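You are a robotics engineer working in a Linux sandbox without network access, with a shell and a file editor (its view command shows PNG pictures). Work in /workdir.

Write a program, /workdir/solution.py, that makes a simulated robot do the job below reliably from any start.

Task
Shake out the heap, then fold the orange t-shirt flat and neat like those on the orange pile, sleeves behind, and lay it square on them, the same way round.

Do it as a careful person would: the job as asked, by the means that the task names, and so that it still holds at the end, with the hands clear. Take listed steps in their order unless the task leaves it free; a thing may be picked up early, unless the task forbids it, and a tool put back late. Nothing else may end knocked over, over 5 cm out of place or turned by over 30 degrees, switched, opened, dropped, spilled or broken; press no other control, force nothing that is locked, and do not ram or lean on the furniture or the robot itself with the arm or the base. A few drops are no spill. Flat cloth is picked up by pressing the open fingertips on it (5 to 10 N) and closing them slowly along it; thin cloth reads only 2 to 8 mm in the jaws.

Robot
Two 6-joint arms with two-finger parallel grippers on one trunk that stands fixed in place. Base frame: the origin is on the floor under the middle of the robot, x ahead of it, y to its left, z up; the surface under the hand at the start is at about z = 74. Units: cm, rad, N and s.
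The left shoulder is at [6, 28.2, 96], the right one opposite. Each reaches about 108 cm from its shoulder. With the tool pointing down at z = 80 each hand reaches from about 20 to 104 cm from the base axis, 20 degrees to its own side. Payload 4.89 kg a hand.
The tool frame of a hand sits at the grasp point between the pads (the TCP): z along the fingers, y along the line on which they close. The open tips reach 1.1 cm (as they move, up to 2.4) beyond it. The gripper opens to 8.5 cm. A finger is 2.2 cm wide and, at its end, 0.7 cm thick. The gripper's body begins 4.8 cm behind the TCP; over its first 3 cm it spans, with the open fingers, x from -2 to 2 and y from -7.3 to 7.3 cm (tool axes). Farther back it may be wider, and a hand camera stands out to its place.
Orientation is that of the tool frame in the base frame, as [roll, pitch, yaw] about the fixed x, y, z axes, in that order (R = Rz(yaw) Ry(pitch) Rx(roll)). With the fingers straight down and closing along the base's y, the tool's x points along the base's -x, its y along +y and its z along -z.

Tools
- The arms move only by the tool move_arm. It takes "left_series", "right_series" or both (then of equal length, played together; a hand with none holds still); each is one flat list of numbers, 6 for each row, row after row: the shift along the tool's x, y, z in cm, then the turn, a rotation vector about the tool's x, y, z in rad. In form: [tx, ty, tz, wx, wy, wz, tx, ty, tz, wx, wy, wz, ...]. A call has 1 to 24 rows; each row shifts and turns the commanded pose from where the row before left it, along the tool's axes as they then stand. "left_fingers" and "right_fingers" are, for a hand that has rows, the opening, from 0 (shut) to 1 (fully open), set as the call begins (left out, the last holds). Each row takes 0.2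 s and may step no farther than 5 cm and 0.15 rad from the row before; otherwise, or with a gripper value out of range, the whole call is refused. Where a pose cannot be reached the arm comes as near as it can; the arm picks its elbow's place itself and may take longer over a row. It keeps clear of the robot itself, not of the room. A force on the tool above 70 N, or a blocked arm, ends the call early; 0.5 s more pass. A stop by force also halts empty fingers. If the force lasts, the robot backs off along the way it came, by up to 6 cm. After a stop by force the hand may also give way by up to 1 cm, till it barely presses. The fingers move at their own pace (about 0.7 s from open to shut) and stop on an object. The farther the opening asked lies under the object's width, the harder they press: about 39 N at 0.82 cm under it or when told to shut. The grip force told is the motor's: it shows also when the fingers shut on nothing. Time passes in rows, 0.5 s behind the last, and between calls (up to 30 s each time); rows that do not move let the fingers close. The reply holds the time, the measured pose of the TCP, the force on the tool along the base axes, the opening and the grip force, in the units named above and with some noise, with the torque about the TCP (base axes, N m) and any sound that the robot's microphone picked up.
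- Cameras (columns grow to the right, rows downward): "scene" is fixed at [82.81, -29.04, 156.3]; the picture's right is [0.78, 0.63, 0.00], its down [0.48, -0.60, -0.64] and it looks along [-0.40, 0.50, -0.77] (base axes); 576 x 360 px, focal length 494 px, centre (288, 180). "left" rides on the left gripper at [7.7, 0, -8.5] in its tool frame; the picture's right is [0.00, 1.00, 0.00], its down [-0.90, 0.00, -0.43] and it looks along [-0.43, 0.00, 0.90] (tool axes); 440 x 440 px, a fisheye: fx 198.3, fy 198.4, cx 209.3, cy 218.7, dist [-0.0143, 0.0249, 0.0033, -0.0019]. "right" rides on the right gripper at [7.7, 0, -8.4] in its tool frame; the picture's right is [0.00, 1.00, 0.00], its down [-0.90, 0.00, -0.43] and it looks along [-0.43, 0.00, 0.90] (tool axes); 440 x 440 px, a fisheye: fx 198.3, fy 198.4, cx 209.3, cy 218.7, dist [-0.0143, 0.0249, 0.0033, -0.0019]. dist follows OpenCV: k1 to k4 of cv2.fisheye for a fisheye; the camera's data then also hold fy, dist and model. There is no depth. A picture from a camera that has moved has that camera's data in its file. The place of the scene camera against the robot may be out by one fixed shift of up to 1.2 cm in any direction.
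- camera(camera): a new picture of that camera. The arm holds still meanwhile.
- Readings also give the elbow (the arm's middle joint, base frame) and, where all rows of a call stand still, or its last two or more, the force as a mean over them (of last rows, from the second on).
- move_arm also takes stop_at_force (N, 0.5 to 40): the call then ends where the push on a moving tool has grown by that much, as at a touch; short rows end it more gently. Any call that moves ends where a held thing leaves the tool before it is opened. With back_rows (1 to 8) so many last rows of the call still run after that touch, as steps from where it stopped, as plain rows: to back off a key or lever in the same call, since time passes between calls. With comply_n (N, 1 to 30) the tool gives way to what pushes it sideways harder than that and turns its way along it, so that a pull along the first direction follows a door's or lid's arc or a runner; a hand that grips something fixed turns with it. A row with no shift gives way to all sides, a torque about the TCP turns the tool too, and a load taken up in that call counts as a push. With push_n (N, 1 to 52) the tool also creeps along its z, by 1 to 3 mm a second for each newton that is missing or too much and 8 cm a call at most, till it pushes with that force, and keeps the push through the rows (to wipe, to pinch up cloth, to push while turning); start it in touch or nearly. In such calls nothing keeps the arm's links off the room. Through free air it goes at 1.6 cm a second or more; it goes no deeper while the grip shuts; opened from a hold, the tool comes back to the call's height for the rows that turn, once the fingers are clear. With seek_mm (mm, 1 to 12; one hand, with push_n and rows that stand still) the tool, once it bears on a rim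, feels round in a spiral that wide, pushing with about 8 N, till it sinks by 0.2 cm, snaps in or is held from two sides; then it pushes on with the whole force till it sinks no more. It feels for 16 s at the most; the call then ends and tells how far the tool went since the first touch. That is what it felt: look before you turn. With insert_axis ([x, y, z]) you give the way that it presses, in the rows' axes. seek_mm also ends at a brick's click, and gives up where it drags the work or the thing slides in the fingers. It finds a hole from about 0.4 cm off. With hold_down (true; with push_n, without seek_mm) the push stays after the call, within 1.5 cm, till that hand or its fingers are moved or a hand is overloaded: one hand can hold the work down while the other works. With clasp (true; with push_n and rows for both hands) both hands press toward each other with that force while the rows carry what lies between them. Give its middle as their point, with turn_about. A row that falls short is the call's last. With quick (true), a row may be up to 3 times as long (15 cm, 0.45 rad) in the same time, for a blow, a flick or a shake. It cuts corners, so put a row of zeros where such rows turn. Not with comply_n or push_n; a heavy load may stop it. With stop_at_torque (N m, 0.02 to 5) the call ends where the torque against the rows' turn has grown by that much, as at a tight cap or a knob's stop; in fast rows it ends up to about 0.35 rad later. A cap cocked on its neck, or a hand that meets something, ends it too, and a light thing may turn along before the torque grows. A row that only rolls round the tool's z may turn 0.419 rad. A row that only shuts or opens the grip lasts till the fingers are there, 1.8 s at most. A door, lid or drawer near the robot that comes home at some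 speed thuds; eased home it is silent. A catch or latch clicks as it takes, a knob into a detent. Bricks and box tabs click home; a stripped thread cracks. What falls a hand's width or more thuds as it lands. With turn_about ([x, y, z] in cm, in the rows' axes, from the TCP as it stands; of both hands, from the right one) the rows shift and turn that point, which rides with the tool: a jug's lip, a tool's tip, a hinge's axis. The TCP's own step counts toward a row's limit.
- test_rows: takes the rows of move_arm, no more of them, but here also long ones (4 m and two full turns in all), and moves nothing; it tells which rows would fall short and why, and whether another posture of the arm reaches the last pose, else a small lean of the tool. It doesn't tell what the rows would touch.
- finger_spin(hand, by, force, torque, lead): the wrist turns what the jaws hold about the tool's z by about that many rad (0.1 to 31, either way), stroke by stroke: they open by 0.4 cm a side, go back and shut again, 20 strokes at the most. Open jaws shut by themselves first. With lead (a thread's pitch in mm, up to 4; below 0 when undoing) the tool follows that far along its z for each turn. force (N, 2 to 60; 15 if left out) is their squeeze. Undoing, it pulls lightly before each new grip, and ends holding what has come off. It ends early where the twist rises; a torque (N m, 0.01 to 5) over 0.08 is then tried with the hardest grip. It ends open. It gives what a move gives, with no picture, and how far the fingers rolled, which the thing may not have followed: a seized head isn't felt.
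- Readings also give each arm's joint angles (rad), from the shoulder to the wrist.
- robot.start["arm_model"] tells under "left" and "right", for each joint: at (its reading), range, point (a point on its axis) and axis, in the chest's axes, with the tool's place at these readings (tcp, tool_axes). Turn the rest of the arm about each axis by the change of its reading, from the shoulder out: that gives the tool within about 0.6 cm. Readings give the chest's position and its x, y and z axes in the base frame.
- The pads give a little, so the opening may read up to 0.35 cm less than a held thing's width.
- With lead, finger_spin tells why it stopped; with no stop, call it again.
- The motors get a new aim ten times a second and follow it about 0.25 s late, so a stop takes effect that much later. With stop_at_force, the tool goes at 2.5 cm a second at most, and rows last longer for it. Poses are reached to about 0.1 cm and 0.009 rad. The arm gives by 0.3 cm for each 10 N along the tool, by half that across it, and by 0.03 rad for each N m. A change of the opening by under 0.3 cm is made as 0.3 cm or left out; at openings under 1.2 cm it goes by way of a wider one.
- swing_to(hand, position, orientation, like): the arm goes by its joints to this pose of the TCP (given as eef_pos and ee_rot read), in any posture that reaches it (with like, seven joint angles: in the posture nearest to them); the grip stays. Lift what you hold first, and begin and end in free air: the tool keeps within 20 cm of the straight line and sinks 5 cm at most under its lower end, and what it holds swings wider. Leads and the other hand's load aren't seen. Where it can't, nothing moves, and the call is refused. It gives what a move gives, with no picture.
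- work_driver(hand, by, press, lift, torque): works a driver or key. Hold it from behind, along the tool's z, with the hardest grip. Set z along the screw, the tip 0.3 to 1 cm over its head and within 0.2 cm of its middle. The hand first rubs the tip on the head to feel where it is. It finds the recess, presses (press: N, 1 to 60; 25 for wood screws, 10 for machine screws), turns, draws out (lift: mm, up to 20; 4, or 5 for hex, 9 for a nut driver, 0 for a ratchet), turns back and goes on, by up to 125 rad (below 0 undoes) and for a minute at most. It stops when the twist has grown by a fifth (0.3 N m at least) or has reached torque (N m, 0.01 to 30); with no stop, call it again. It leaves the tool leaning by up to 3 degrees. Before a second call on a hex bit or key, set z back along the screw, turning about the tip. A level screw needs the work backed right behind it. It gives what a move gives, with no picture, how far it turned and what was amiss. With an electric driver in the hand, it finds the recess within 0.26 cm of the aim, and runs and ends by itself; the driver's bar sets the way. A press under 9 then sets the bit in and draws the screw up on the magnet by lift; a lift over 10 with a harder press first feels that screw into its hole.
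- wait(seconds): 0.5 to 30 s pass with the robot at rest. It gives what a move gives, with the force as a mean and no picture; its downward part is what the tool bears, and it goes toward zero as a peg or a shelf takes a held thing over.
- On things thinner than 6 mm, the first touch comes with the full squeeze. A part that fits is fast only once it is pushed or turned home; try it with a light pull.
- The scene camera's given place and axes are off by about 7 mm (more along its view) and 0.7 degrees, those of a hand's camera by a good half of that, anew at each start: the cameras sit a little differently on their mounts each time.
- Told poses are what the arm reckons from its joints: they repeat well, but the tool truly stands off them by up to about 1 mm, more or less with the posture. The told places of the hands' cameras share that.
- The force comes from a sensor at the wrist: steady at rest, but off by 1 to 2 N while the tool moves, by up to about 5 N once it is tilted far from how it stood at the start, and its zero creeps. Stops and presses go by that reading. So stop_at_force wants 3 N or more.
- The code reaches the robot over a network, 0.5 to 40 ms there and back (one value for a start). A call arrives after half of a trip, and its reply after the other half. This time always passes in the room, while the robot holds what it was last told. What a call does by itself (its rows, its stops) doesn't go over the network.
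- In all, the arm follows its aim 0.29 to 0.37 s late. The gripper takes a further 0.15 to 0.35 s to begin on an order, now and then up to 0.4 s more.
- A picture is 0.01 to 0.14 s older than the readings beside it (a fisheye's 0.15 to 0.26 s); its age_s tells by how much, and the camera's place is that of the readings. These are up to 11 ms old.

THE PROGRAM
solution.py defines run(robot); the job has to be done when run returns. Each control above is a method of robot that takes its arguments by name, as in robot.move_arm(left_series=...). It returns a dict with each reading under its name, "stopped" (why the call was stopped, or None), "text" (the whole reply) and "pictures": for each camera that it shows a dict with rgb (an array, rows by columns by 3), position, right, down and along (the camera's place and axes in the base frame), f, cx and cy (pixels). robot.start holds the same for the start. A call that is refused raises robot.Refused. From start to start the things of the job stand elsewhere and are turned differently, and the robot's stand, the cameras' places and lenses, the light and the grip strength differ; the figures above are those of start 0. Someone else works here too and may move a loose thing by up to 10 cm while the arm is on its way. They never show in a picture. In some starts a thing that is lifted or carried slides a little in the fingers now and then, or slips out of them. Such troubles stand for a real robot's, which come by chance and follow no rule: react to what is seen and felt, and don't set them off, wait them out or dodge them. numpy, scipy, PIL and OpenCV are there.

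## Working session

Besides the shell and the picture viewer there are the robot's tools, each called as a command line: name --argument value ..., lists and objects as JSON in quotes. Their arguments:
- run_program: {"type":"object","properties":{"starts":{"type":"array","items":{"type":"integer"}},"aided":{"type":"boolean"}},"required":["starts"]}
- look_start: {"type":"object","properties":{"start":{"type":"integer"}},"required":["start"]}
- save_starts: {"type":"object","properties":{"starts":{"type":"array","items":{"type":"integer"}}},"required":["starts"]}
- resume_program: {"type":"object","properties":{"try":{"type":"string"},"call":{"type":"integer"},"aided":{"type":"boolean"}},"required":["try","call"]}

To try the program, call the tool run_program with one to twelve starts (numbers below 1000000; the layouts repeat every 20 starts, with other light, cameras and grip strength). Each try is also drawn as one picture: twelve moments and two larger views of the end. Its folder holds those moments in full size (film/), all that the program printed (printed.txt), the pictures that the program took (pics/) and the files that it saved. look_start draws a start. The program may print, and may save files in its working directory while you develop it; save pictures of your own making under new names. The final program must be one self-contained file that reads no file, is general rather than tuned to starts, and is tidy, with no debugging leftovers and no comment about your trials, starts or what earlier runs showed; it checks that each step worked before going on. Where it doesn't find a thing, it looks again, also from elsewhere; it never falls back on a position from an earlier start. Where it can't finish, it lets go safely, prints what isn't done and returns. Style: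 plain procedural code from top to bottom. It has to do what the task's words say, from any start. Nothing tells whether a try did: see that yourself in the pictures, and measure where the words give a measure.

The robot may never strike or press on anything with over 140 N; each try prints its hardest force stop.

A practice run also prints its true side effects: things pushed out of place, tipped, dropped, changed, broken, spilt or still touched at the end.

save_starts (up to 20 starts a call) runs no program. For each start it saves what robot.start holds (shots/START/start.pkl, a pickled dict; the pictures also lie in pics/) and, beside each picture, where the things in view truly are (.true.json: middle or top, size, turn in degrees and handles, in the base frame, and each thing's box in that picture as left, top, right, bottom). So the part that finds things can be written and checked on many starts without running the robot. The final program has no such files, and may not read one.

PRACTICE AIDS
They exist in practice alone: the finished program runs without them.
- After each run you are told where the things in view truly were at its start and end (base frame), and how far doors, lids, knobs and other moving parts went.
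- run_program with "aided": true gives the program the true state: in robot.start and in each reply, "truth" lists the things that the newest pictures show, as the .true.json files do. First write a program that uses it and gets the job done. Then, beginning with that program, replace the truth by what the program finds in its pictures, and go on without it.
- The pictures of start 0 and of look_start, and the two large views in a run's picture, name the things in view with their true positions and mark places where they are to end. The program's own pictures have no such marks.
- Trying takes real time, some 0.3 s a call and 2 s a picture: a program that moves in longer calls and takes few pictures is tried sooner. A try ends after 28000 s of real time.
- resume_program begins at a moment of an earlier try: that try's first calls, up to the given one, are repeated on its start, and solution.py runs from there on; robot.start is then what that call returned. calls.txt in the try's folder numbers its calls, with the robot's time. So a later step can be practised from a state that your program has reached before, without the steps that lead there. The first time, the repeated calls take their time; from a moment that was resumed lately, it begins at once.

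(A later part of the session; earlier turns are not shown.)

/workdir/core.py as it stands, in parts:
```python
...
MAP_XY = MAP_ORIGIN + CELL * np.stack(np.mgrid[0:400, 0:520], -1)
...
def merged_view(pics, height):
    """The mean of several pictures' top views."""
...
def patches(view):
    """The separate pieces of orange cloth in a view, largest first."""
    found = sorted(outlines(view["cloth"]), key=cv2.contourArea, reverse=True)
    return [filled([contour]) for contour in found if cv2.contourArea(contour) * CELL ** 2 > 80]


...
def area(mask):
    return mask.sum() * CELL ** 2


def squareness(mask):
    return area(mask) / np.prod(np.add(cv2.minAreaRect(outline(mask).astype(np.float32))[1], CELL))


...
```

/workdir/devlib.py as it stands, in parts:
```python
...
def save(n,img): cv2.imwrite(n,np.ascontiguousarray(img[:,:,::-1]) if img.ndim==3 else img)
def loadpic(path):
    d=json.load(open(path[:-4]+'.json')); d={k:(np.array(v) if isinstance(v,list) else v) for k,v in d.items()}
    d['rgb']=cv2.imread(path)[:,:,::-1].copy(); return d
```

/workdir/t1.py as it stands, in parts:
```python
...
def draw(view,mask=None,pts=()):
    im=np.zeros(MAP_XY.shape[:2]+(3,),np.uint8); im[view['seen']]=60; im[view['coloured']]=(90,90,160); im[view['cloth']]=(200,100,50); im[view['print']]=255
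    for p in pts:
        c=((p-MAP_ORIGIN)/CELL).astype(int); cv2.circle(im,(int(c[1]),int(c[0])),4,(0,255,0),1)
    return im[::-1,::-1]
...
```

```bash
cd /workdir && ls && cat core.py
```

```text
base.py
col.py
core.py
dev.py
devlib.py
e1.py
e2.py
e3.py
e4.py
e5.py
e6.py
e7.py
kin.py
m1.py
ov.py
pics
runs
sheet.py
shots
solution.py
start0
t1.py
viz
"""Shake out a heaped orange t-shirt, fold it and lay it on the pile of folded ones."""
import cv2
import numpy as np
from scipy.spatial.transform import Rotation

HANDS = ("left", "right")
SIDE = {"left": 1, "right": -1}
TABLE = 74.0
FULL_GAP = 8.5
EMPTY_GAP = 0.08

# The top-down map of the table: its first cell, its cell size and its cells' places.
MAP_ORIGIN = np.array([12.0, -55.0])
CELL = 0.25
MAP_XY = MAP_ORIGIN + CELL * np.stack(np.mgrid[0:400, 0:520], -1)

# The spread-out shirt, measured from the middle of its hem.
HALF_WIDTH = 15.7
LENGTH = 43.0
TOP_EDGE = np.array([[41.3, 0.0], [42.4, 5.3], [40.6, 7.5], [39.7, 9.4], [38.8, 12.0]])

state = {}


class Setback(Exception):
    """A step did not work out."""


# ---------------------------------------------------------------- geometry

def unit(v):
    return np.asarray(v, float) / (np.linalg.norm(v) + 1e-9)


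def across(v):
    """The level direction a quarter turn to the left of v."""
    return np.array([-v[1], v[0]])


def heading(v):
    return np.degrees(np.arctan2(v[1], v[0]))


def at_height(xy, z):
    return np.array([xy[0], xy[1], z], float)


def tool_down(yaw=0.0, lean=(0.0, 0.0)):
    """Fingers down and turned by yaw; then pointed toward the level vector lean, by its length in degrees."""
    tilt = Rotation.from_rotvec(np.radians([lean[1], -lean[0], 0.0]))
    return (tilt * Rotation.from_euler("z", yaw, degrees=True)).as_matrix() @ np.diag([-1.0, 1.0, -1.0])


def tip_reach(gap):
    """How far the fingertips stand beyond the TCP at this opening."""
    return np.sqrt(5.715 ** 2 - (gap / 2 - 0.55) ** 2) - 3.29


def tips_at(xy, height, axes, gap=0.0):
    """The pose with the fingertips' middle over xy and their lowest corner at this height over the table."""
    drop = 1.1 * abs(axes[2, 0]) + (gap / 2 + 0.7) * abs(axes[2, 1])
    return at_height(xy, TABLE + height + drop) - tip_reach(gap) * axes[:, 2], axes


# ---------------------------------------------------------------- motion

def reading(hand, name):
    return np.array(state["reply"][f"{hand}_{name}"], float)


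def measured_pose(hand):
    return reading(hand, "eef_pos"), Rotation.from_euler("xyz", reading(hand, "ee_rot")).as_matrix()


def turn_between(a, b):
    return Rotation.from_matrix(a.T @ b).as_rotvec()


def play(tracks, gaps=None, **options):
    """Send each hand through its list of poses, one pose a row."""
    count = len(next(iter(tracks.values())))
    for first in range(0, count, 24):
        call = dict(options)
        for hand, track in tracks.items():
            place, axes = state["aim"][hand]
            rows = []
            for next_place, next_axes in track[first:first + 24]:
                rows += [*(axes.T @ (next_place - place)), *turn_between(axes, next_axes)]
                place, axes = next_place, next_axes
            call[f"{hand}_series"] = [float(v) for v in rows]
            state["aim"][hand] = place, axes
            if gaps and hand in gaps:
                call[f"{hand}_fingers"] = float(gaps[hand] / FULL_GAP)
        state["reply"] = state["robot"].move_arm(**call)
        stopped = state["reply"]["stopped"]
        for hand in tracks:
            place, axes = measured_pose(hand)
            missed = np.linalg.norm(place - state["aim"][hand][0]) > 0.7
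            if missed:
                print("MISSED", hand, state["aim"][hand][0].round(1), place, state["reply"]["text"][:200].split("time:")[0])
            if stopped or missed or "push_n" in options:
                state["aim"][hand] = place, axes
        if stopped:
            raise Setback(f"the move was stopped: {stopped}")


def move(ways, gaps=None, step=4.5, **options):
    """Move the hands together in straight lines through their poses, step cm a row at most."""
    turn = min(0.44, step * 0.033) if step > 5 else 0.145
    if step > 5:
        options["quick"] = True
    here = {hand: state["aim"][hand] for hand in ways}
    tracks = {hand: [] for hand in ways}
    for leg in zip(*ways.values()):
        there = dict(zip(ways, leg))
        turns = {hand: turn_between(here[hand][1], there[hand][1]) for hand in ways}
        rows = int(np.ceil(max(1, *(np.linalg.norm(there[hand][0] - here[hand][0]) / step for hand in ways),
                               *(np.linalg.norm(turns[hand]) / turn for hand in ways))))
        for hand in ways:
            (place, axes), goal = here[hand], there[hand][0]
            tracks[hand] += [(place + (goal - place) * k / rows, axes @ Rotation.from_rotvec(turns[hand] * k / rows).as_matrix())
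                             for k in range(1, rows + 1)]
        here = there
    play(tracks, gaps, **options)


def shifted(hand, shift):
    place, axes = state["aim"][hand]
    return place + shift, axes


def set_fingers(hands, gap, **options):
    play({hand: [state["aim"][hand]] for hand in hands}, {hand: gap for hand in hands}, **options)


def holding(hand):
    return reading(hand, "finger_gap") > EMPTY_GAP


def check_hold(hands):
    for hand in hands:
        if not holding(hand):
            raise Setback(f"the {hand} hand holds no cloth")


def pinch(grips, gap=4.2):
    """Press the open fingertips on the cloth at each hand's (place, axes) and close them along it."""
    gaps = {hand: gap for hand in grips}
    move({hand: [tips_at(xy, 13, axes, gap)] for hand, (xy, axes) in grips.items()}, gaps, step=9)
    move({hand: [tips_at(xy, 1.8, axes, gap), tips_at(xy, 0.4, axes, gap)] for hand, (xy, axes) in grips.items()})
    trace("down")
    set_fingers(grips, 0, push_n=6)
    trace("shut")
    check_hold(grips)


# ---------------------------------------------------------------- vision

def picture(camera):
    return state["robot"].camera(camera=camera)["pictures"][camera]


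def project(pic, points):
    """The pixels of points in a hand camera's picture, and whether each is in view ahead of the fingers."""
    rays = points - np.asarray(pic["position"])
    x, y, z = (rays @ np.asarray(pic[name]) for name in ("right", "down", "along"))
    radius = np.hypot(x, y) + 1e-9
    angle = np.arctan2(radius, z)
    scale = angle * np.polyval([*pic["dist"][::-1], 1.0], angle ** 2) / radius
    pixels = np.stack([pic["cx"] + pic["f"] * scale * x, pic["cy"] + pic["fy"] * scale * y], -1)
    inside = np.all((pixels > 3) & (pixels < np.array(pic["rgb"].shape[1::-1]) - 4), -1)
    return pixels.astype(np.float32), inside & (angle < 1.03) & (y < 0.1 * z)


def disc(radius):
    size = 2 * int(round(radius / CELL)) + 1
    return cv2.getStructuringElement(cv2.MORPH_ELLIPSE, (size, size))


def morph(mask, operation, radius):
    return cv2.morphologyEx(mask.astype(np.uint8), operation, disc(radius)) > 0


def depth_inside(mask):
    """Each cell's distance from the mask's outline in cm, negative outside."""
    inner, outer = (cv2.distanceTransform(m.astype(np.uint8), cv2.DIST_L2, 5) for m in (mask, ~mask))
    return CELL * np.where(mask, inner - 0.5, 0.5 - outer)


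def outlines(mask):
    return cv2.findContours(mask.astype(np.uint8), cv2.RETR_EXTERNAL, cv2.CHAIN_APPROX_NONE)[0]


def filled(contours):
    return cv2.drawContours(np.zeros(MAP_XY.shape[:2], np.uint8), contours, -1, 1, cv2.FILLED) > 0


def sample(layer, xy):
    """A map layer's values at these places."""
    cells = np.round((np.asarray(xy) - MAP_ORIGIN) / CELL).astype(int)
    return layer[np.clip(cells[..., 0], 0, layer.shape[0] - 1), np.clip(cells[..., 1], 0, layer.shape[1] - 1)]


def top_view(pic, height):
    """What a picture shows on the level at this height over the table, as map layers."""
    pixels, seen = project(pic, np.dstack([MAP_XY, np.full(MAP_XY.shape[:2], TABLE + height)]))
    rgb = cv2.remap(cv2.GaussianBlur(pic["rgb"], (0, 0), 0.6).astype(np.float32), pixels, None, cv2.INTER_LINEAR) + 2
    red, yellow = np.log(rgb[..., 0] / rgb[..., 1]), np.log(rgb[..., 1] / rgb[..., 2])
    grey = seen & (abs(red) < 0.15) & (abs(yellow) < 0.2) & (rgb[..., 1] > 50) & (rgb.max(-1) < 245)
    if grey.any():
        red, yellow = red - np.median(red[grey]), yellow - np.median(yellow[grey])
    orange = seen & (red > np.where(rgb[..., 0] > 240, 0.2, 0.33)) & (red > 0.75 * yellow) & (yellow > 0.12)
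    orange = morph(orange, cv2.MORPH_OPEN, 0.25)
    cloth = filled(outlines(morph(orange, cv2.MORPH_CLOSE, 1.0)))
    pale = seen & ~orange & morph(cloth, cv2.MORPH_CLOSE, 2.0)
    if orange.any():
        pale &= rgb[..., 1] > 1.35 * np.median(rgb[..., 1][orange])
    coloured = morph(seen & (red + yellow > 0.19) & (rgb[..., 0] > 25), cv2.MORPH_OPEN, 0.75)
    return {"seen": seen, "depth": depth_inside(cloth), "print": pale & cloth, "coloured": coloured}


def merged_view(pics, height):
    """The mean of several pictures' top views."""
    views = [top_view(pic, height) for pic in pics]
    count = sum(view["seen"].astype(float) for view in views)
    depth = sum(np.clip(view["depth"], -3, 3) * view["seen"] for view in views) / np.maximum(count, 1)
    return {"seen": count > 0, "cloth": (depth > 0) & (count > 0),
            "print": np.any([view["print"] for view in views], 0),
            "coloured": (count > 0) & np.all([view["coloured"] | ~view["seen"] for view in views], 0)}


def patches(view):
    """The separate pieces of orange cloth in a view, largest first."""
    found = sorted(outlines(view["cloth"]), key=cv2.contourArea, reverse=True)
    return [filled([contour]) for contour in found if cv2.contourArea(contour) * CELL ** 2 > 80]


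def outline(mask):
    return MAP_ORIGIN + CELL * max(outlines(mask), key=len)[:, 0, ::-1]


def area(mask):
    return mask.sum() * CELL ** 2


def squareness(mask):
    return area(mask) / np.prod(np.add(cv2.minAreaRect(outline(mask).astype(np.float32))[1], CELL))


def corners(mask):
    """The places where the outline juts out, each with the share of its surroundings that is cloth."""
    edge = outline(mask)
    kernel = disc(4.5).astype(np.float32)
    share = sample(cv2.filter2D(mask.astype(np.float32), -1, kernel / kernel.sum()), edge)
    found = []
    for i in np.argsort(share):
        near = np.linalg.norm(edge - edge[i], axis=1) < 3.5
        if share[i] < 0.44 and share[i] <= share[near].min() and all(np.linalg.norm(edge[i] - p) > 3.5 for p, _ in found):
            found.append((edge[i], share[i]))
    return found


def grip_point(mask, corner, radius=2.8):
    """A place just inside a corner of the cloth."""
    return MAP_XY[mask & (np.linalg.norm(MAP_XY - corner, axis=-1) < radius)].mean(0)


def hem_candidates(mask):
    """Straight ends of the hem's width between square corners, as (misfit, middle, direction into the cloth)."""
    depth = depth_inside(mask)
    shape = np.array([[0, w] for w in np.linspace(-14, 14, 11)]
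                     + [[u, side * HALF_WIDTH] for u in np.linspace(1.5, 16, 6) for side in (-1, 1)])
    points = [p for p, _ in corners(mask)]
    found = []
    for i, p in enumerate(points):
        for q in points[:i]:
            if not 26 < np.linalg.norm(p - q) < 35:
                continue
            middle, inward = (p + q) / 2, across(unit(p - q))
            if sample(depth, middle + 6 * inward) < sample(depth, middle - 6 * inward):
                inward = -inward
            misfit = abs(sample(depth, middle + shape @ [inward, across(inward)])).mean()
            found.append((misfit, middle, inward, p, q))
    return sorted(found, key=lambda candidate: candidate[0])


def top_misfit(mask, middle, inward):
    """How far the outline lies from where a spread-out shirt with this hem has its shoulders and neck."""
    shape = np.vstack([TOP_EDGE, TOP_EDGE[1:] * (1, -1)])
    return abs(sample(depth_inside(mask), middle + shape @ [inward, across(inward)])).mean()


def shows_print(view, middle, inward):
    local = (MAP_XY[view["print"]] - middle) @ np.array([inward, across(inward)]).T
    return ((abs(local[:, 0] - 22) < 5) & (abs(local[:, 1]) < 7)).sum() * CELL ** 2 > 6


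# ---------------------------------------------------------------- looking round

def look_down(middle, spread=13.0, height=42.0, pitch=0.0):
    """Hold both hands over a place, fingers open, and take their pictures."""
    axes = tool_down(0, (pitch, 0))
    move({hand: [(at_height(middle + (8.5, SIDE[hand] * spread), TABLE + height), axes)] for hand in HANDS},
         {hand: FULL_GAP for hand in HANDS}, step=10)
    move({hand: [state["aim"][hand]] for hand in HANDS})
    return [picture(hand) for hand in HANDS]


def find_work_place(view, shirt):
    """The middle of the roomiest bare stretch of table that both arms reach well."""
    blocked = (view["coloured"] & ~morph(shirt, cv2.MORPH_DILATE, 3.0)) | ~view["seen"]
    room = -depth_inside(blocked)
    xs, ys = np.meshgrid(np.arange(54.0, 61.0), np.arange(-12.0, 18.0))
    middles = np.stack([xs.ravel(), ys.ravel()], -1)
    spine = np.array([[x, 0] for x in np.arange(-4.0, 19.0, 2)])
    clearance = sample(room, middles[:, None] + spine).min(1)
    return middles[np.argmax(clearance - 0.02 * abs(middles[:, 1]) - 0.05 * abs(middles[:, 0] - 56))]


def look_at_table():
    """Find the heap, the pile and a place to work."""
    for middle, spread, height in (((56, 3), 18, 44), ((62, 8), 26, 40), ((50, 0), 14, 50)):
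        pics = look_down(np.array(middle, float), spread, height)
        move({"left": [(state["aim"]["left"][0], tool_down(0, (16, 0)))]}, step=10)
        view = merged_view(pics + [picture("left")], 2.0)
        found = sorted(patches(view)[:2], key=squareness)
        if len(found) == 2:
            state["pile"] = MAP_XY[found[1]].mean(0)
            state["work"] = find_work_place(view, found[0])
            return pics
    raise Setback("the heap and the pile were not both found")


def find_shirt(pics, height=0.8):
    view = merged_view(pics, height)
    found = [mask for mask in patches(view) if np.linalg.norm(MAP_XY[mask].mean(0) - state["pile"]) > 16]
    if not found:
        raise Setback("the shirt is not in view")
    return view, found[0]


# ---------------------------------------------------------------- shaking out

def pair_pose(middle, half, height, lean=20.0, line=(0.0, 1.0)):
    """Both hands' poses for holding cloth stretched along a line, which runs from the right hand to the left."""
    line = np.asarray(line)
    return {hand: tips_at(middle + SIDE[hand] * half * line, height,
                          tool_down(heading(line) - 90 - 90 * SIDE[hand], -SIDE[hand] * lean * line)) for hand in HANDS}


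def move_pair(poses, **options):
    move({hand: [pose[hand] for pose in poses] for hand in HANDS}, **options)


def pull_between_hands():
    return (reading("right", "wrist_force")[1] - reading("left", "wrist_force")[1]) / 2


def shake_and_lay(first, second, body=None, turn_over=False):
    """Lift the cloth by two places, stretch it, shake it and draw it out on the table.

    body is the direction in which the cloth lies from the two places; with it, the same face comes up again
    unless turn_over is set. Returns the places where the hands let go and the direction they drew in.
    """
    work = state["work"]
    middle, line = (first + second) / 2, unit(first - second)
    line = line * np.sign(line[1] + 0.012 * (middle[1] - 3) * line[0])
    half = np.linalg.norm(first - second) / 2
    lean = 20 if half < 13 else 8
    pinch({hand: (middle + SIDE[hand] * half * line, pose[1]) for hand, pose in pair_pose(middle, half, 0, lean, line).items()})

    draw = 1.0
    if body is not None:
        draw = np.sign(body @ across(line)) * (-1 if turn_over else 1)
    start, end = work - (21 * draw, 0), work + (21 * draw, 0)
    hang = work - (8 * draw, 0)
    half = max(half - 1.0, 7.0)
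    rising = [pair_pose(middle, half + 1, 4, lean, line)]
    for part in (0.33, 0.67, 1.0):
        angle = np.radians(90 + (heading(line) - 90 + 180) % 360 * (1 - part) - 180 * (1 - part))
        rising.append(pair_pose(middle + (hang - middle) * part, half, 8 + 42 * part, lean + (35 - lean) * part,
                                (np.cos(angle), np.sin(angle))))
    move_pair(rising)
    check_hold(HANDS)
    trace("lifted")

    slack = pull_between_hands()
    pull = 0.0
    while half < 27 and pull < 1.8:
        half += 1.6
        move_pair([pair_pose(hang, half, 50, 35)])
        pull = pull_between_hands() - slack
        print("  half %.1f pull %.1f" % (half, pull))
    half -= np.clip(pull / 4, 0.0, 1.6)
    check_hold(HANDS)

    flicks = [pair_pose(hang + (x, 0), half - 0.4, z, 35) for x, z in ((4, 58), (4, 58), (-3, 47), (-3, 47))]
    move_pair(flicks * 2 + [pair_pose(hang, half, 50, 35)], step=14.5)
    check_hold(HANDS)
    trace("shaken")

    move_pair([pair_pose(start - (2 * draw, 0), half, 47, 30), pair_pose(start + (3 * draw, 0), half, 39, 28),
               pair_pose(end - (4 * draw, 0), half, 5, 15), pair_pose(end, half, 1.5, 10)])
    check_hold(HANDS)
    set_fingers(HANDS, 3.5)
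    move_pair([pair_pose(end + (1.5 * draw, 0), half + 1, 10, 10)], step=9)
    return [end + (0, half), end - (0, half)], np.array([draw, 0.0])


def choose_grips(mask, last):
    """Two corners of crumpled cloth to lift it by."""
    found = corners(mask)
    if last is None:
        pairs = [(np.linalg.norm(p - q) - 15 * (a + b), p, q) for p, a in found for q, b in found]
    else:
        held, draw = last
        tail = max(found, key=lambda corner: -corner[0] @ draw - 25 * corner[1])[0]
        pairs = [(-abs(np.linalg.norm(tail - q) - 32) / 3 - 25 * b - 0.1 * (q @ draw), tail, q)
                 for q, b in found if np.linalg.norm(tail - q) > 17]
    return max(pairs, key=lambda pair: pair[0])[1:]
```

```bash
cd /workdir && cat dev.py m1.py devlib.py sheet.py ov.py t1.py; ls runs runs/011_start0 runs/011_start0/pics
```

```text
def trace(tag):
    r = state["reply"]
    print(" ", tag, "t=%.1f" % r["time"], *["%s %s F%s gap %.2f" % (h[0], r[h + "_eef_pos"], r[h + "_wrist_force"], r[h + "_finger_gap"]) for h in HANDS])
    for t in r.get("truth") or []:
        if t["name"] == "orange t-shirt" and tag not in ("down", "shut"):
            print("      ", t["own_corners"], "neck", t["neck"], "open", t["lies_open"], "top", t["top_z"])


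def begin(robot):
    state["robot"], state["reply"] = robot, robot.start
    state["aim"] = {hand: measured_pose(hand) for hand in HANDS}


def run(robot):
    begin(robot)
    pics = look_at_table()
    print("pile", state["pile"], "work", state["work"])
    last = None
    for attempt in range(4):
        view, mask = find_shirt(pics)
        hems = hem_candidates(mask)
        print("LOOK area %.0f" % area(mask), [(p.round(0).tolist(), round(float(s), 2)) for p, s in corners(mask)], [round(float(h[0]), 2) for h in hems])
        trace("look")
        try:
            if hems and hems[0][0] < 1.0:
                _, middle, inward, p, q = hems[0]
                face = shows_print(view, middle, inward)
                top = top_misfit(mask, middle, inward)
                print("HEM", middle, inward, face, top)
                if top < 1.0 and not face and abs(inward[0]) > 0.9:
                    break
                if attempt == 3:
                    break
                last = shake_and_lay(grip_point(mask, p), grip_point(mask, q), inward, face)
            else:
                if attempt == 3:
                    break
                p, q = choose_grips(mask, last)
                print("GRIPS", p, q)
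                last = shake_and_lay(grip_point(mask, p), grip_point(mask, q))
        except Setback as e:
            print("SETBACK", e)
            set_fingers(HANDS, 4)
            move({h: [shifted(h, (0, 0, 8))] for h in HANDS})
            last = None
        pics = look_down(state["work"])
import numpy as np, cv2, pickle, json
def project(pic, P):
    P=np.asarray(P,float)-np.asarray(pic['position'])
    x=P@np.asarray(pic['right']); y=P@np.asarray(pic['down']); z=P@np.asarray(pic['along'])
    if 'dist' in pic:
        r=np.hypot(x,y)+1e-9; t=np.arctan2(r,z); k=pic['dist']; t2=t*t
        d=t*(1+t2*(k[0]+t2*(k[1]+t2*(k[2]+t2*k[3]))))
        d=np.where(t<1.4,d,10)
        return np.stack([pic['cx']+pic['f']*d*x/r, pic['cy']+pic['fy']*d*y/r],-1)
    z=np.maximum(z,1e-3)
    return np.stack([pic['cx']+pic['f']*x/z, pic['cy']+pic['f']*y/z],-1)
def ortho(pic,z=74,x0=10,x1=115,y0=-75,y1=75,res=0.2):
    xs=np.arange(x1,x0,-res); ys=np.arange(y1,y0,-res)
    X,Y=np.meshgrid(xs,ys,indexing='ij')
    uv=project(pic,np.stack([X,Y,np.full_like(X,z)],-1)).astype(np.float32)
    return cv2.remap(pic['rgb'],uv[...,0],uv[...,1],cv2.INTER_CUBIC)
def grid(img,x0=10,x1=115,y0=-75,y1=75,res=0.2,step=10):
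    img=img.copy()
    for x in range(int(np.ceil(x0/step))*step,int(x1)+1,step):
        r=int((x1-x)/res); cv2.line(img,(0,r),(12,r),(255,255,0),1); cv2.putText(img,str(x),(14,r+4),0,0.4,(255,255,0),1)
        for y in range(int(np.ceil(y0/step))*step,int(y1)+1,step):
            c=int((y1-y)/res); cv2.circle(img,(c,r),1,(0,255,255),-1)
    for y in range(int(np.ceil(y0/step))*step,int(y1)+1,step):
        c=int((y1-y)/res); cv2.putText(img,str(y),(c-10,12),0,0.4,(255,255,0),1)
    return img
def save(n,img): cv2.imwrite(n,np.ascontiguousarray(img[:,:,::-1]) if img.ndim==3 else img)
def loadpic(path):
    d=json.load(open(path[:-4]+'.json')); d={k:(np.array(v) if isinstance(v,list) else v) for k,v in d.items()}
    d['rgb']=cv2.imread(path)[:,:,::-1].copy(); return d
import sys, glob, cv2, numpy as np
def sheet(files, out, cols=3, scale=1.0):
    ims=[]
    for f in files:
        im=cv2.imread(f)
        if im.shape[1]!=440: im=cv2.resize(im,(440,int(im.shape[0]*440/im.shape[1])),interpolation=cv2.INTER_AREA)
        im=cv2.copyMakeBorder(im,0,max(0,440-im.shape[0]),0,0,0)[:440]
        cv2.putText(im,f.split('/')[-1][:-4],(2,12),0,0.45,(0,255,255),1); ims.append(im)
    while len(ims)%cols: ims.append(np.zeros_like(ims[0]))
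    im=np.vstack([np.hstack(ims[i:i+cols]) for i in range(0,len(ims),cols)])
    if scale!=1: im=cv2.resize(im,None,fx=scale,fy=scale,interpolation=cv2.INTER_CUBIC if scale>1 else cv2.INTER_AREA)
    cv2.imwrite(out,im)
if __name__=='__main__':
    sheet(sys.argv[3:], 'viz/s.png', int(sys.argv[1]), float(sys.argv[2]))
import sys
from devlib import *
# usage: ov.py x0 x1 y0 y1 res z cols files...
x0,x1,y0,y1,res,z=map(float,sys.argv[1:7]); cols=int(sys.argv[7])
ims=[]
for f in sys.argv[8:]:
    im=grid(ortho(loadpic(f),z,x0,x1,y0,y1,res),x0,x1,y0,y1,res,5 if res<0.11 else 10)
    cv2.putText(im,'/'.join(f.split('/')[1::2])[:-4],(40,im.shape[0]-6),0,0.45,(0,255,255),1); ims.append(im)
while len(ims)%cols: ims.append(np.zeros_like(ims[0]))
save('viz/o.png',np.vstack([np.hstack(ims[i:i+cols]) for i in range(0,len(ims),cols)]))
import pickle,time,numpy as np,cv2,sys
from solution import *
from devlib import loadpic,save
def draw(view,mask=None,pts=()):
    im=np.zeros(MAP_XY.shape[:2]+(3,),np.uint8); im[view['seen']]=60; im[view['coloured']]=(90,90,160); im[view['cloth']]=(200,100,50); im[view['print']]=255
    for p in pts:
        c=((p-MAP_ORIGIN)/CELL).astype(int); cv2.circle(im,(int(c[1]),int(c[0])),4,(0,255,0),1)
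    return im[::-1,::-1]
if __name__=='__main__':
    ims=[]
    for i in (0,1,5,6,24,28,35,36,49):
        s=pickle.load(open(f'shots/{i}/start.pkl','rb'))
        t=time.time(); v=merged_view([s['pictures']['left'],s['pictures']['right']],1.0); P=patches(v); t=time.time()-t
        heap=min(P,key=lambda m:np.linalg.norm(MAP_XY[m].mean(0)-(55,0)))
        print(i,round(t,2),[(area(m),round(squareness(m),2)) for m in P],find_work_place(v,heap))
        ims.append(draw(v,pts=list(choose_grips(heap,None))))
    save('viz/t.png',np.vstack([np.hstack(ims[k:k+3]) for k in (0,3,6)]))
runs:
002_start0
003_start0
003_start10
004_start0
005_start0
006_start0
007_start0
008_start0
011_start0
011_start1
011_start3
011_start9

runs/011_start0:
calls.txt
film
film.png
pics
printed.txt
solution.py

runs/011_start0/pics:
000_left.json
000_left.png
000_right.json
000_right.png
000_scene.json
000_scene.png
003_left.json
003_left.png
004_right.json
004_right.png
006_left.json
006_left.png
016_left.json
016_left.png
017_right.json
017_right.png
027_left.json
027_left.png
028_right.json
028_right.png
038_left.json
038_left.png
039_right.json
039_right.png
```

```bash
cd /workdir && python3 sheet.py 3 1 runs/011_start0/pics/00[346]*.png runs/011_start1/pics/00[346]*.png runs/011_start9/pics/00[346]*.png; cat runs/011_start1/printed.txt | head -20
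```

```text
pile [59.59316038 -9.09305317] work [56. 14.]
Traceback (most recent call last):
  File "solution.py", line 442, in run
    view, mask = find_shirt(pics)
                 ~~~~~~~~~~^^^^^^
  File "solution.py", line 338, in find_shirt
    raise Setback("the shirt is not in view")
<run_path>.Setback: the shirt is not in view
```

View /workdir/viz/s.png

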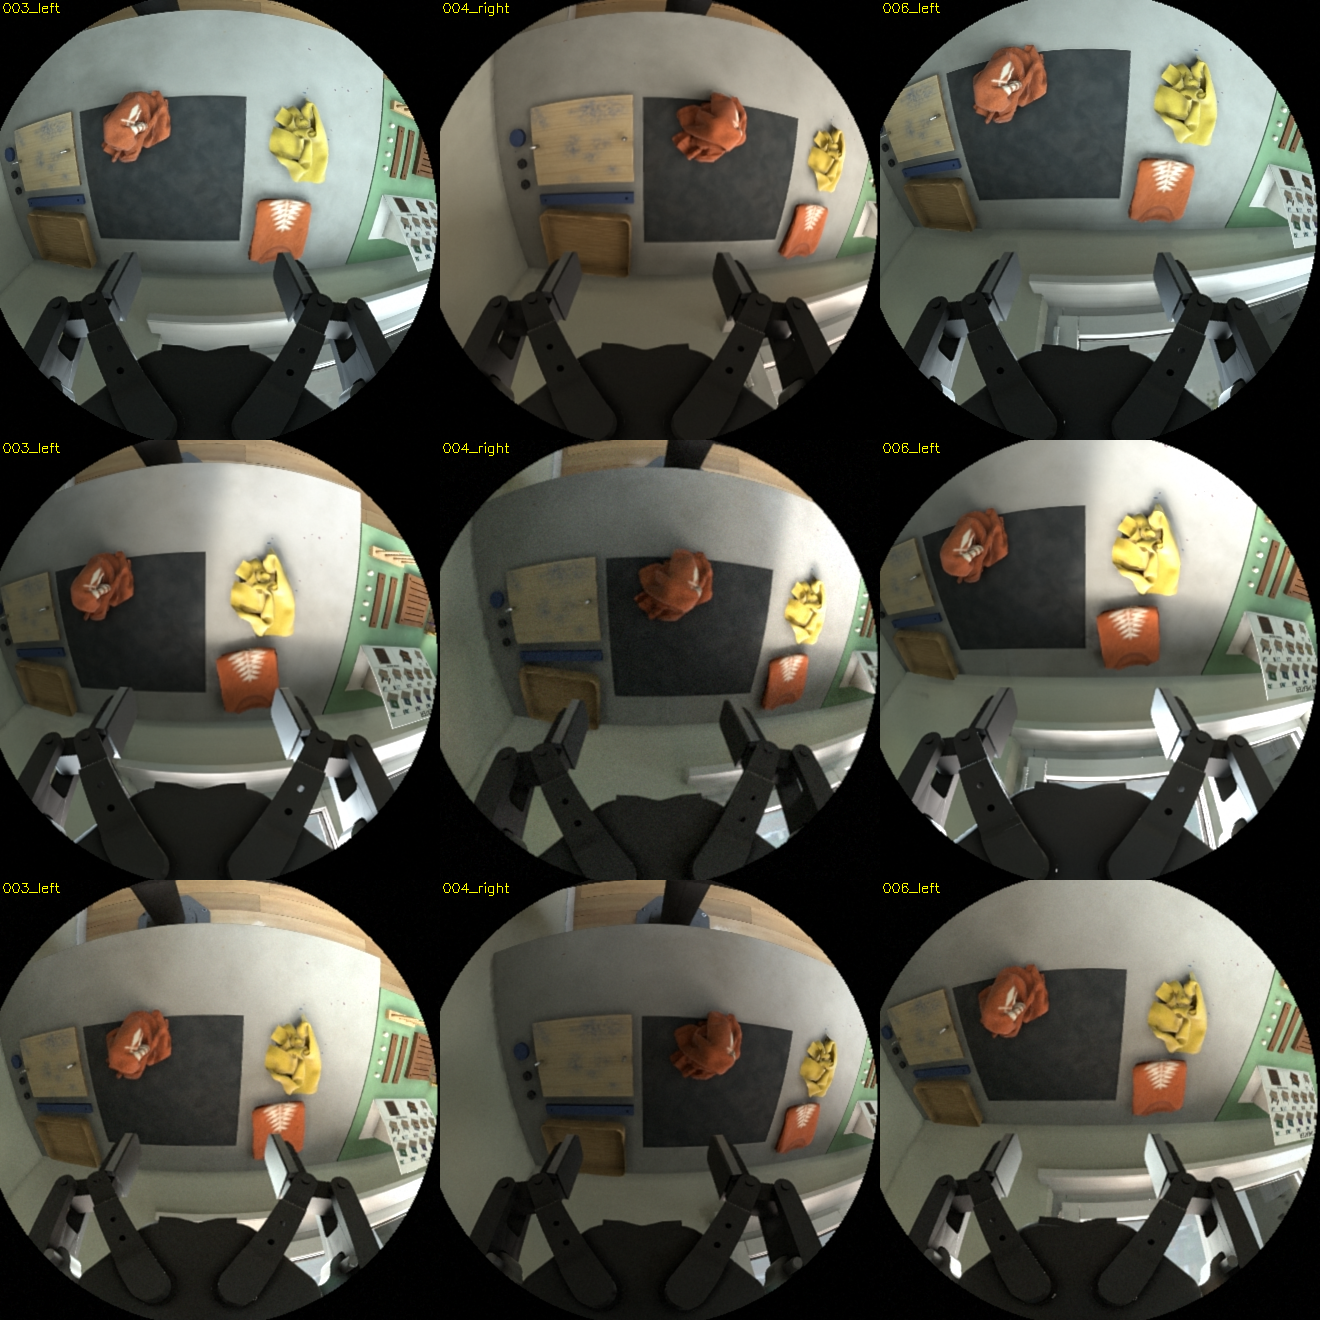

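```bash
cd /workdir && cat > t2.py <<'EOF'
import sys,glob
from t1 import *
ims=[]
for r in ('011_start0','011_start1','011_start3','011_start9'):
    pics=[loadpic(f) for f in sorted(glob.glob(f'runs/{r}/pics/00[346]*.png'))]
    for ps in (pics,pics[2:]):
        v=merged_view(ps,2.0); P=patches(v)
        print(r,[(area(m),round(squareness(m),2),MAP_XY[m].mean(0).round(1)) for m in P])
        ims.append(draw(v))
save('viz/t.png',cv2.resize(np.vstack([np.hstack(ims[k:k+2]) for k in (0,2,4,6)]),None,fx=.8,fy=.8))
EOF
python3 t2.py
```

```text
011_start0 [(np.float64(342.8125), np.float64(0.76), array([88. , 42.6])), (np.float64(270.5), np.float64(0.77), array([54.9,  1.2]))]
011_start0 [(np.float64(329.875), np.float64(0.74), array([88.3, 42.6])), (np.float64(271.625), np.float64(0.76), array([55.1,  1.3]))]
011_start1 [(np.float64(327.4375), np.float64(0.75), array([91. , 33.5])), (np.float64(291.5), np.float64(0.79), array([59.6, -9.1]))]
011_start1 [(np.float64(334.0), np.float64(0.76), array([90.8, 33.4])), (np.float64(301.125), np.float64(0.78), array([59.3, -9.4]))]
011_start3 [(np.float64(364.9375), np.float64(0.72), array([93.7, 50.8])), (np.float64(274.1875), np.float64(0.77), array([59.8,  5.4]))]
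011_start3 [(np.float64(353.1875), np.float64(0.73), array([94.1, 51. ])), (np.float64(278.0625), np.float64(0.77), array([60.5,  5.7]))]
011_start9 [(np.float64(320.6875), np.float64(0.74), array([94.6, 43.6])), (np.float64(276.3125), np.float64(0.78), array([65.3,  1. ]))]
011_start9 [(np.float64(322.625), np.float64(0.74), array([94.5, 43.6])), (np.float64(278.4375), np.float64(0.78), array([65.1,  1.2]))]
```

View /workdir/viz/t.png

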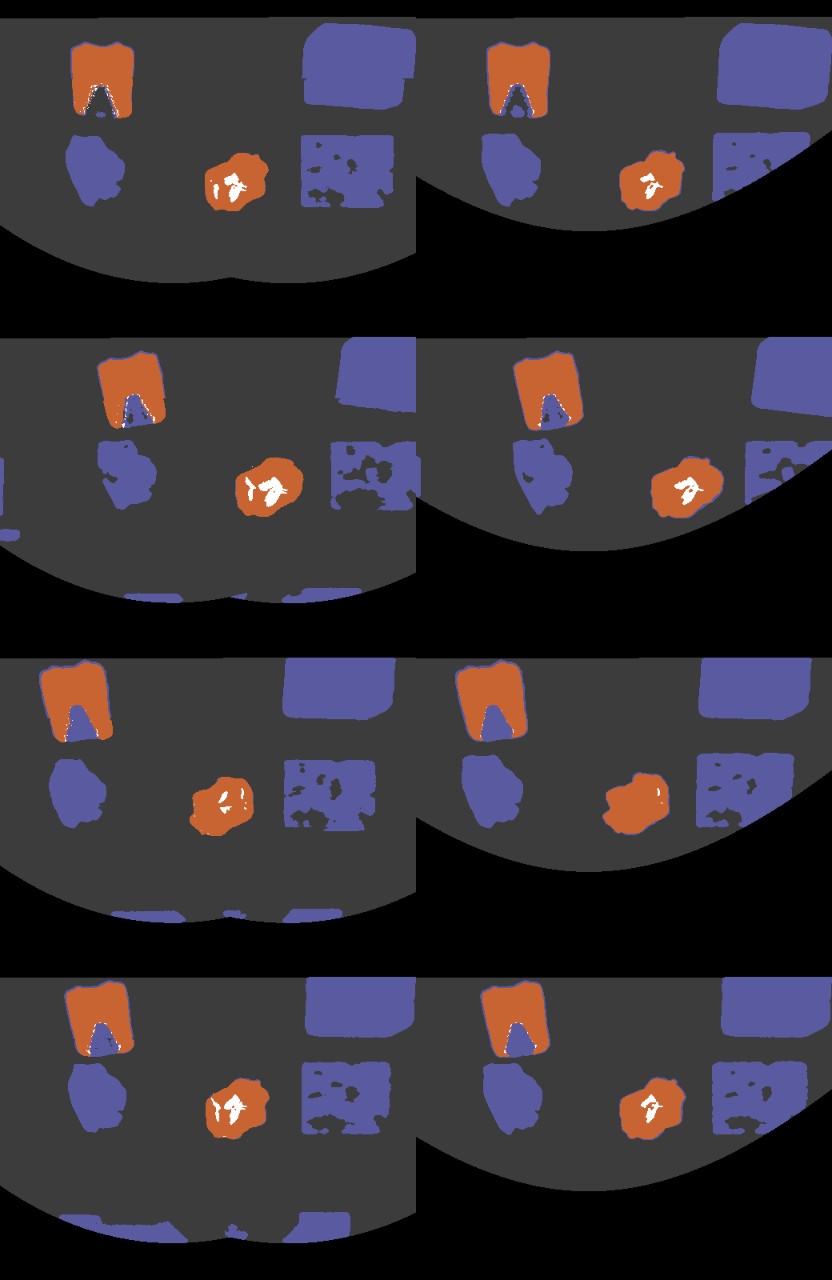

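```bash
cd /workdir && ls runs/004_start0/pics runs/005_start0/pics runs/003_start10/pics | grep png | tr '\n' ' '; cat runs/005_start0/calls.txt | cut -c1-110; python3 - <<'EOF'
import json
for t in json.load(open('/workdir/shots/0/pics/000_scene.true.json'))['things'] if isinstance(json.load(open('/workdir/shots/0/pics/000_scene.true.json')),dict) else json.load(open('/workdir/shots/0/pics/000_scene.true.json')):
    if 'orange' in t['name']: print(t)
EOF
```

```text
000_left.png 000_right.png 000_scene.png 005_right.png 007_left.png 012_left.png 015_scene.png 016_left.png 018_scene.png 019_left.png 020_left.png 021_right.png 028_left.png 029_right.png 031_scene.png 033_scene.png 036_scene.png 041_left.png 042_right.png 043_scene.png 1 3.7 s move_arm
2 5.6 s move_arm
3 8.3 s move_arm
4 8.4 s camera
5 10.3 s move_arm
6 10.3 s camera
7 14.0 s move_arm
8 15.9 s move_arm
9 17.8 s move_arm
10 17.8 s camera
11 21.3 s move_arm
12 25.4 s move_arm
13 26.9 s move_arm
14 30.6 s move_arm
15 30.6 s camera
16 30.7 s camera
17 34.2 s move_arm
18 35.1 s move_arm
19 36.0 s move_arm
20 41.7 s move_arm
21 41.7 s camera
22 41.8 s camera
23 45.3 s move_arm
24 45.3 s camera
25 46.6 s move_arm
26 48.9 s move_arm
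27 48.9 s camera
28 53.0 s move_arm
29 54.5 s move_arm
30 58.0 s move_arm
31 58.1 s camera
32 58.1 s camera
33 58.1 s camera
{'name': 'orange t-shirt', 'centre': [54.8, 1.5, 77.6], 'corners': [[45.6, 8.1, 74.3], [52.0, -7.9, 74.4], [63.6, -5.0, 76.8], [57.8, 10.9, 74.4]], 'top_z': 86.4, 'own_corners': [[48.8, 1.3, 74.4], [54.5, 1.8, 74.3], [58.2, -7.8, 74.3], [50.5, 8.6, 74.3]], 'lies_open': 0.19, 'neck': [63.2, 0.1, 74.4], 'box': [223, 238, 319, 350]}
{'name': 'folded orange t-shirt', 'centre': [85.9, 42.6, 77.1], 'size': [18.9, 22.9, 2.1], 'yaw': -90.0, 'tilt': 0, 'foot_top_z': [76.1, 78.2], 'box': [464, 178, 576, 291]}
```

```bash
cd /workdir && ls runs/004_start0/pics/*.png runs/005_start0/pics/*.png runs/003_start*/pics/*.png; python3 ov.py 20 95 -25 45 0.16 74.8 3 runs/004_start0/pics/015*.png runs/004_start0/pics/016*.png runs/005_start0/pics/03[12]_[lr]*.png  2>&1 | tail -1
```

```text
runs/003_start0/pics/000_left.png
runs/003_start0/pics/000_right.png
runs/003_start0/pics/000_scene.png
runs/003_start0/pics/005_right.png
runs/003_start0/pics/007_left.png
runs/003_start0/pics/012_left.png
runs/003_start0/pics/015_scene.png
runs/003_start0/pics/016_left.png
runs/003_start0/pics/018_scene.png
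runs/003_start0/pics/019_left.png
runs/003_start10/pics/000_left.png
runs/003_start10/pics/000_right.png
runs/003_start10/pics/000_scene.png
runs/003_start10/pics/005_right.png
runs/003_start10/pics/007_left.png
runs/003_start10/pics/012_left.png
runs/003_start10/pics/015_scene.png
runs/003_start10/pics/016_left.png
runs/003_start10/pics/018_scene.png
runs/003_start10/pics/019_left.png
runs/004_start0/pics/020_left.png
runs/004_start0/pics/021_right.png
runs/004_start0/pics/028_left.png
runs/004_start0/pics/029_right.png
runs/004_start0/pics/031_scene.png
runs/005_start0/pics/033_scene.png
runs/005_start0/pics/036_scene.png
runs/005_start0/pics/041_left.png
runs/005_start0/pics/042_right.png
runs/005_start0/pics/043_scene.png
FileNotFoundError: [Errno 2] No such file or directory: 'runs/004_start0/pics/015*.json'
```

```bash
cd /workdir && python3 ov.py 20 95 -25 45 0.16 74.8 3 runs/003_start0/pics/019_left.png runs/004_start0/pics/020_left.png runs/004_start0/pics/021_right.png runs/005_start0/pics/041_left.png runs/005_start0/pics/042_right.png runs/003_start10/pics/019_left.png 2>&1 | tail -1
```

```text
(no output)
```

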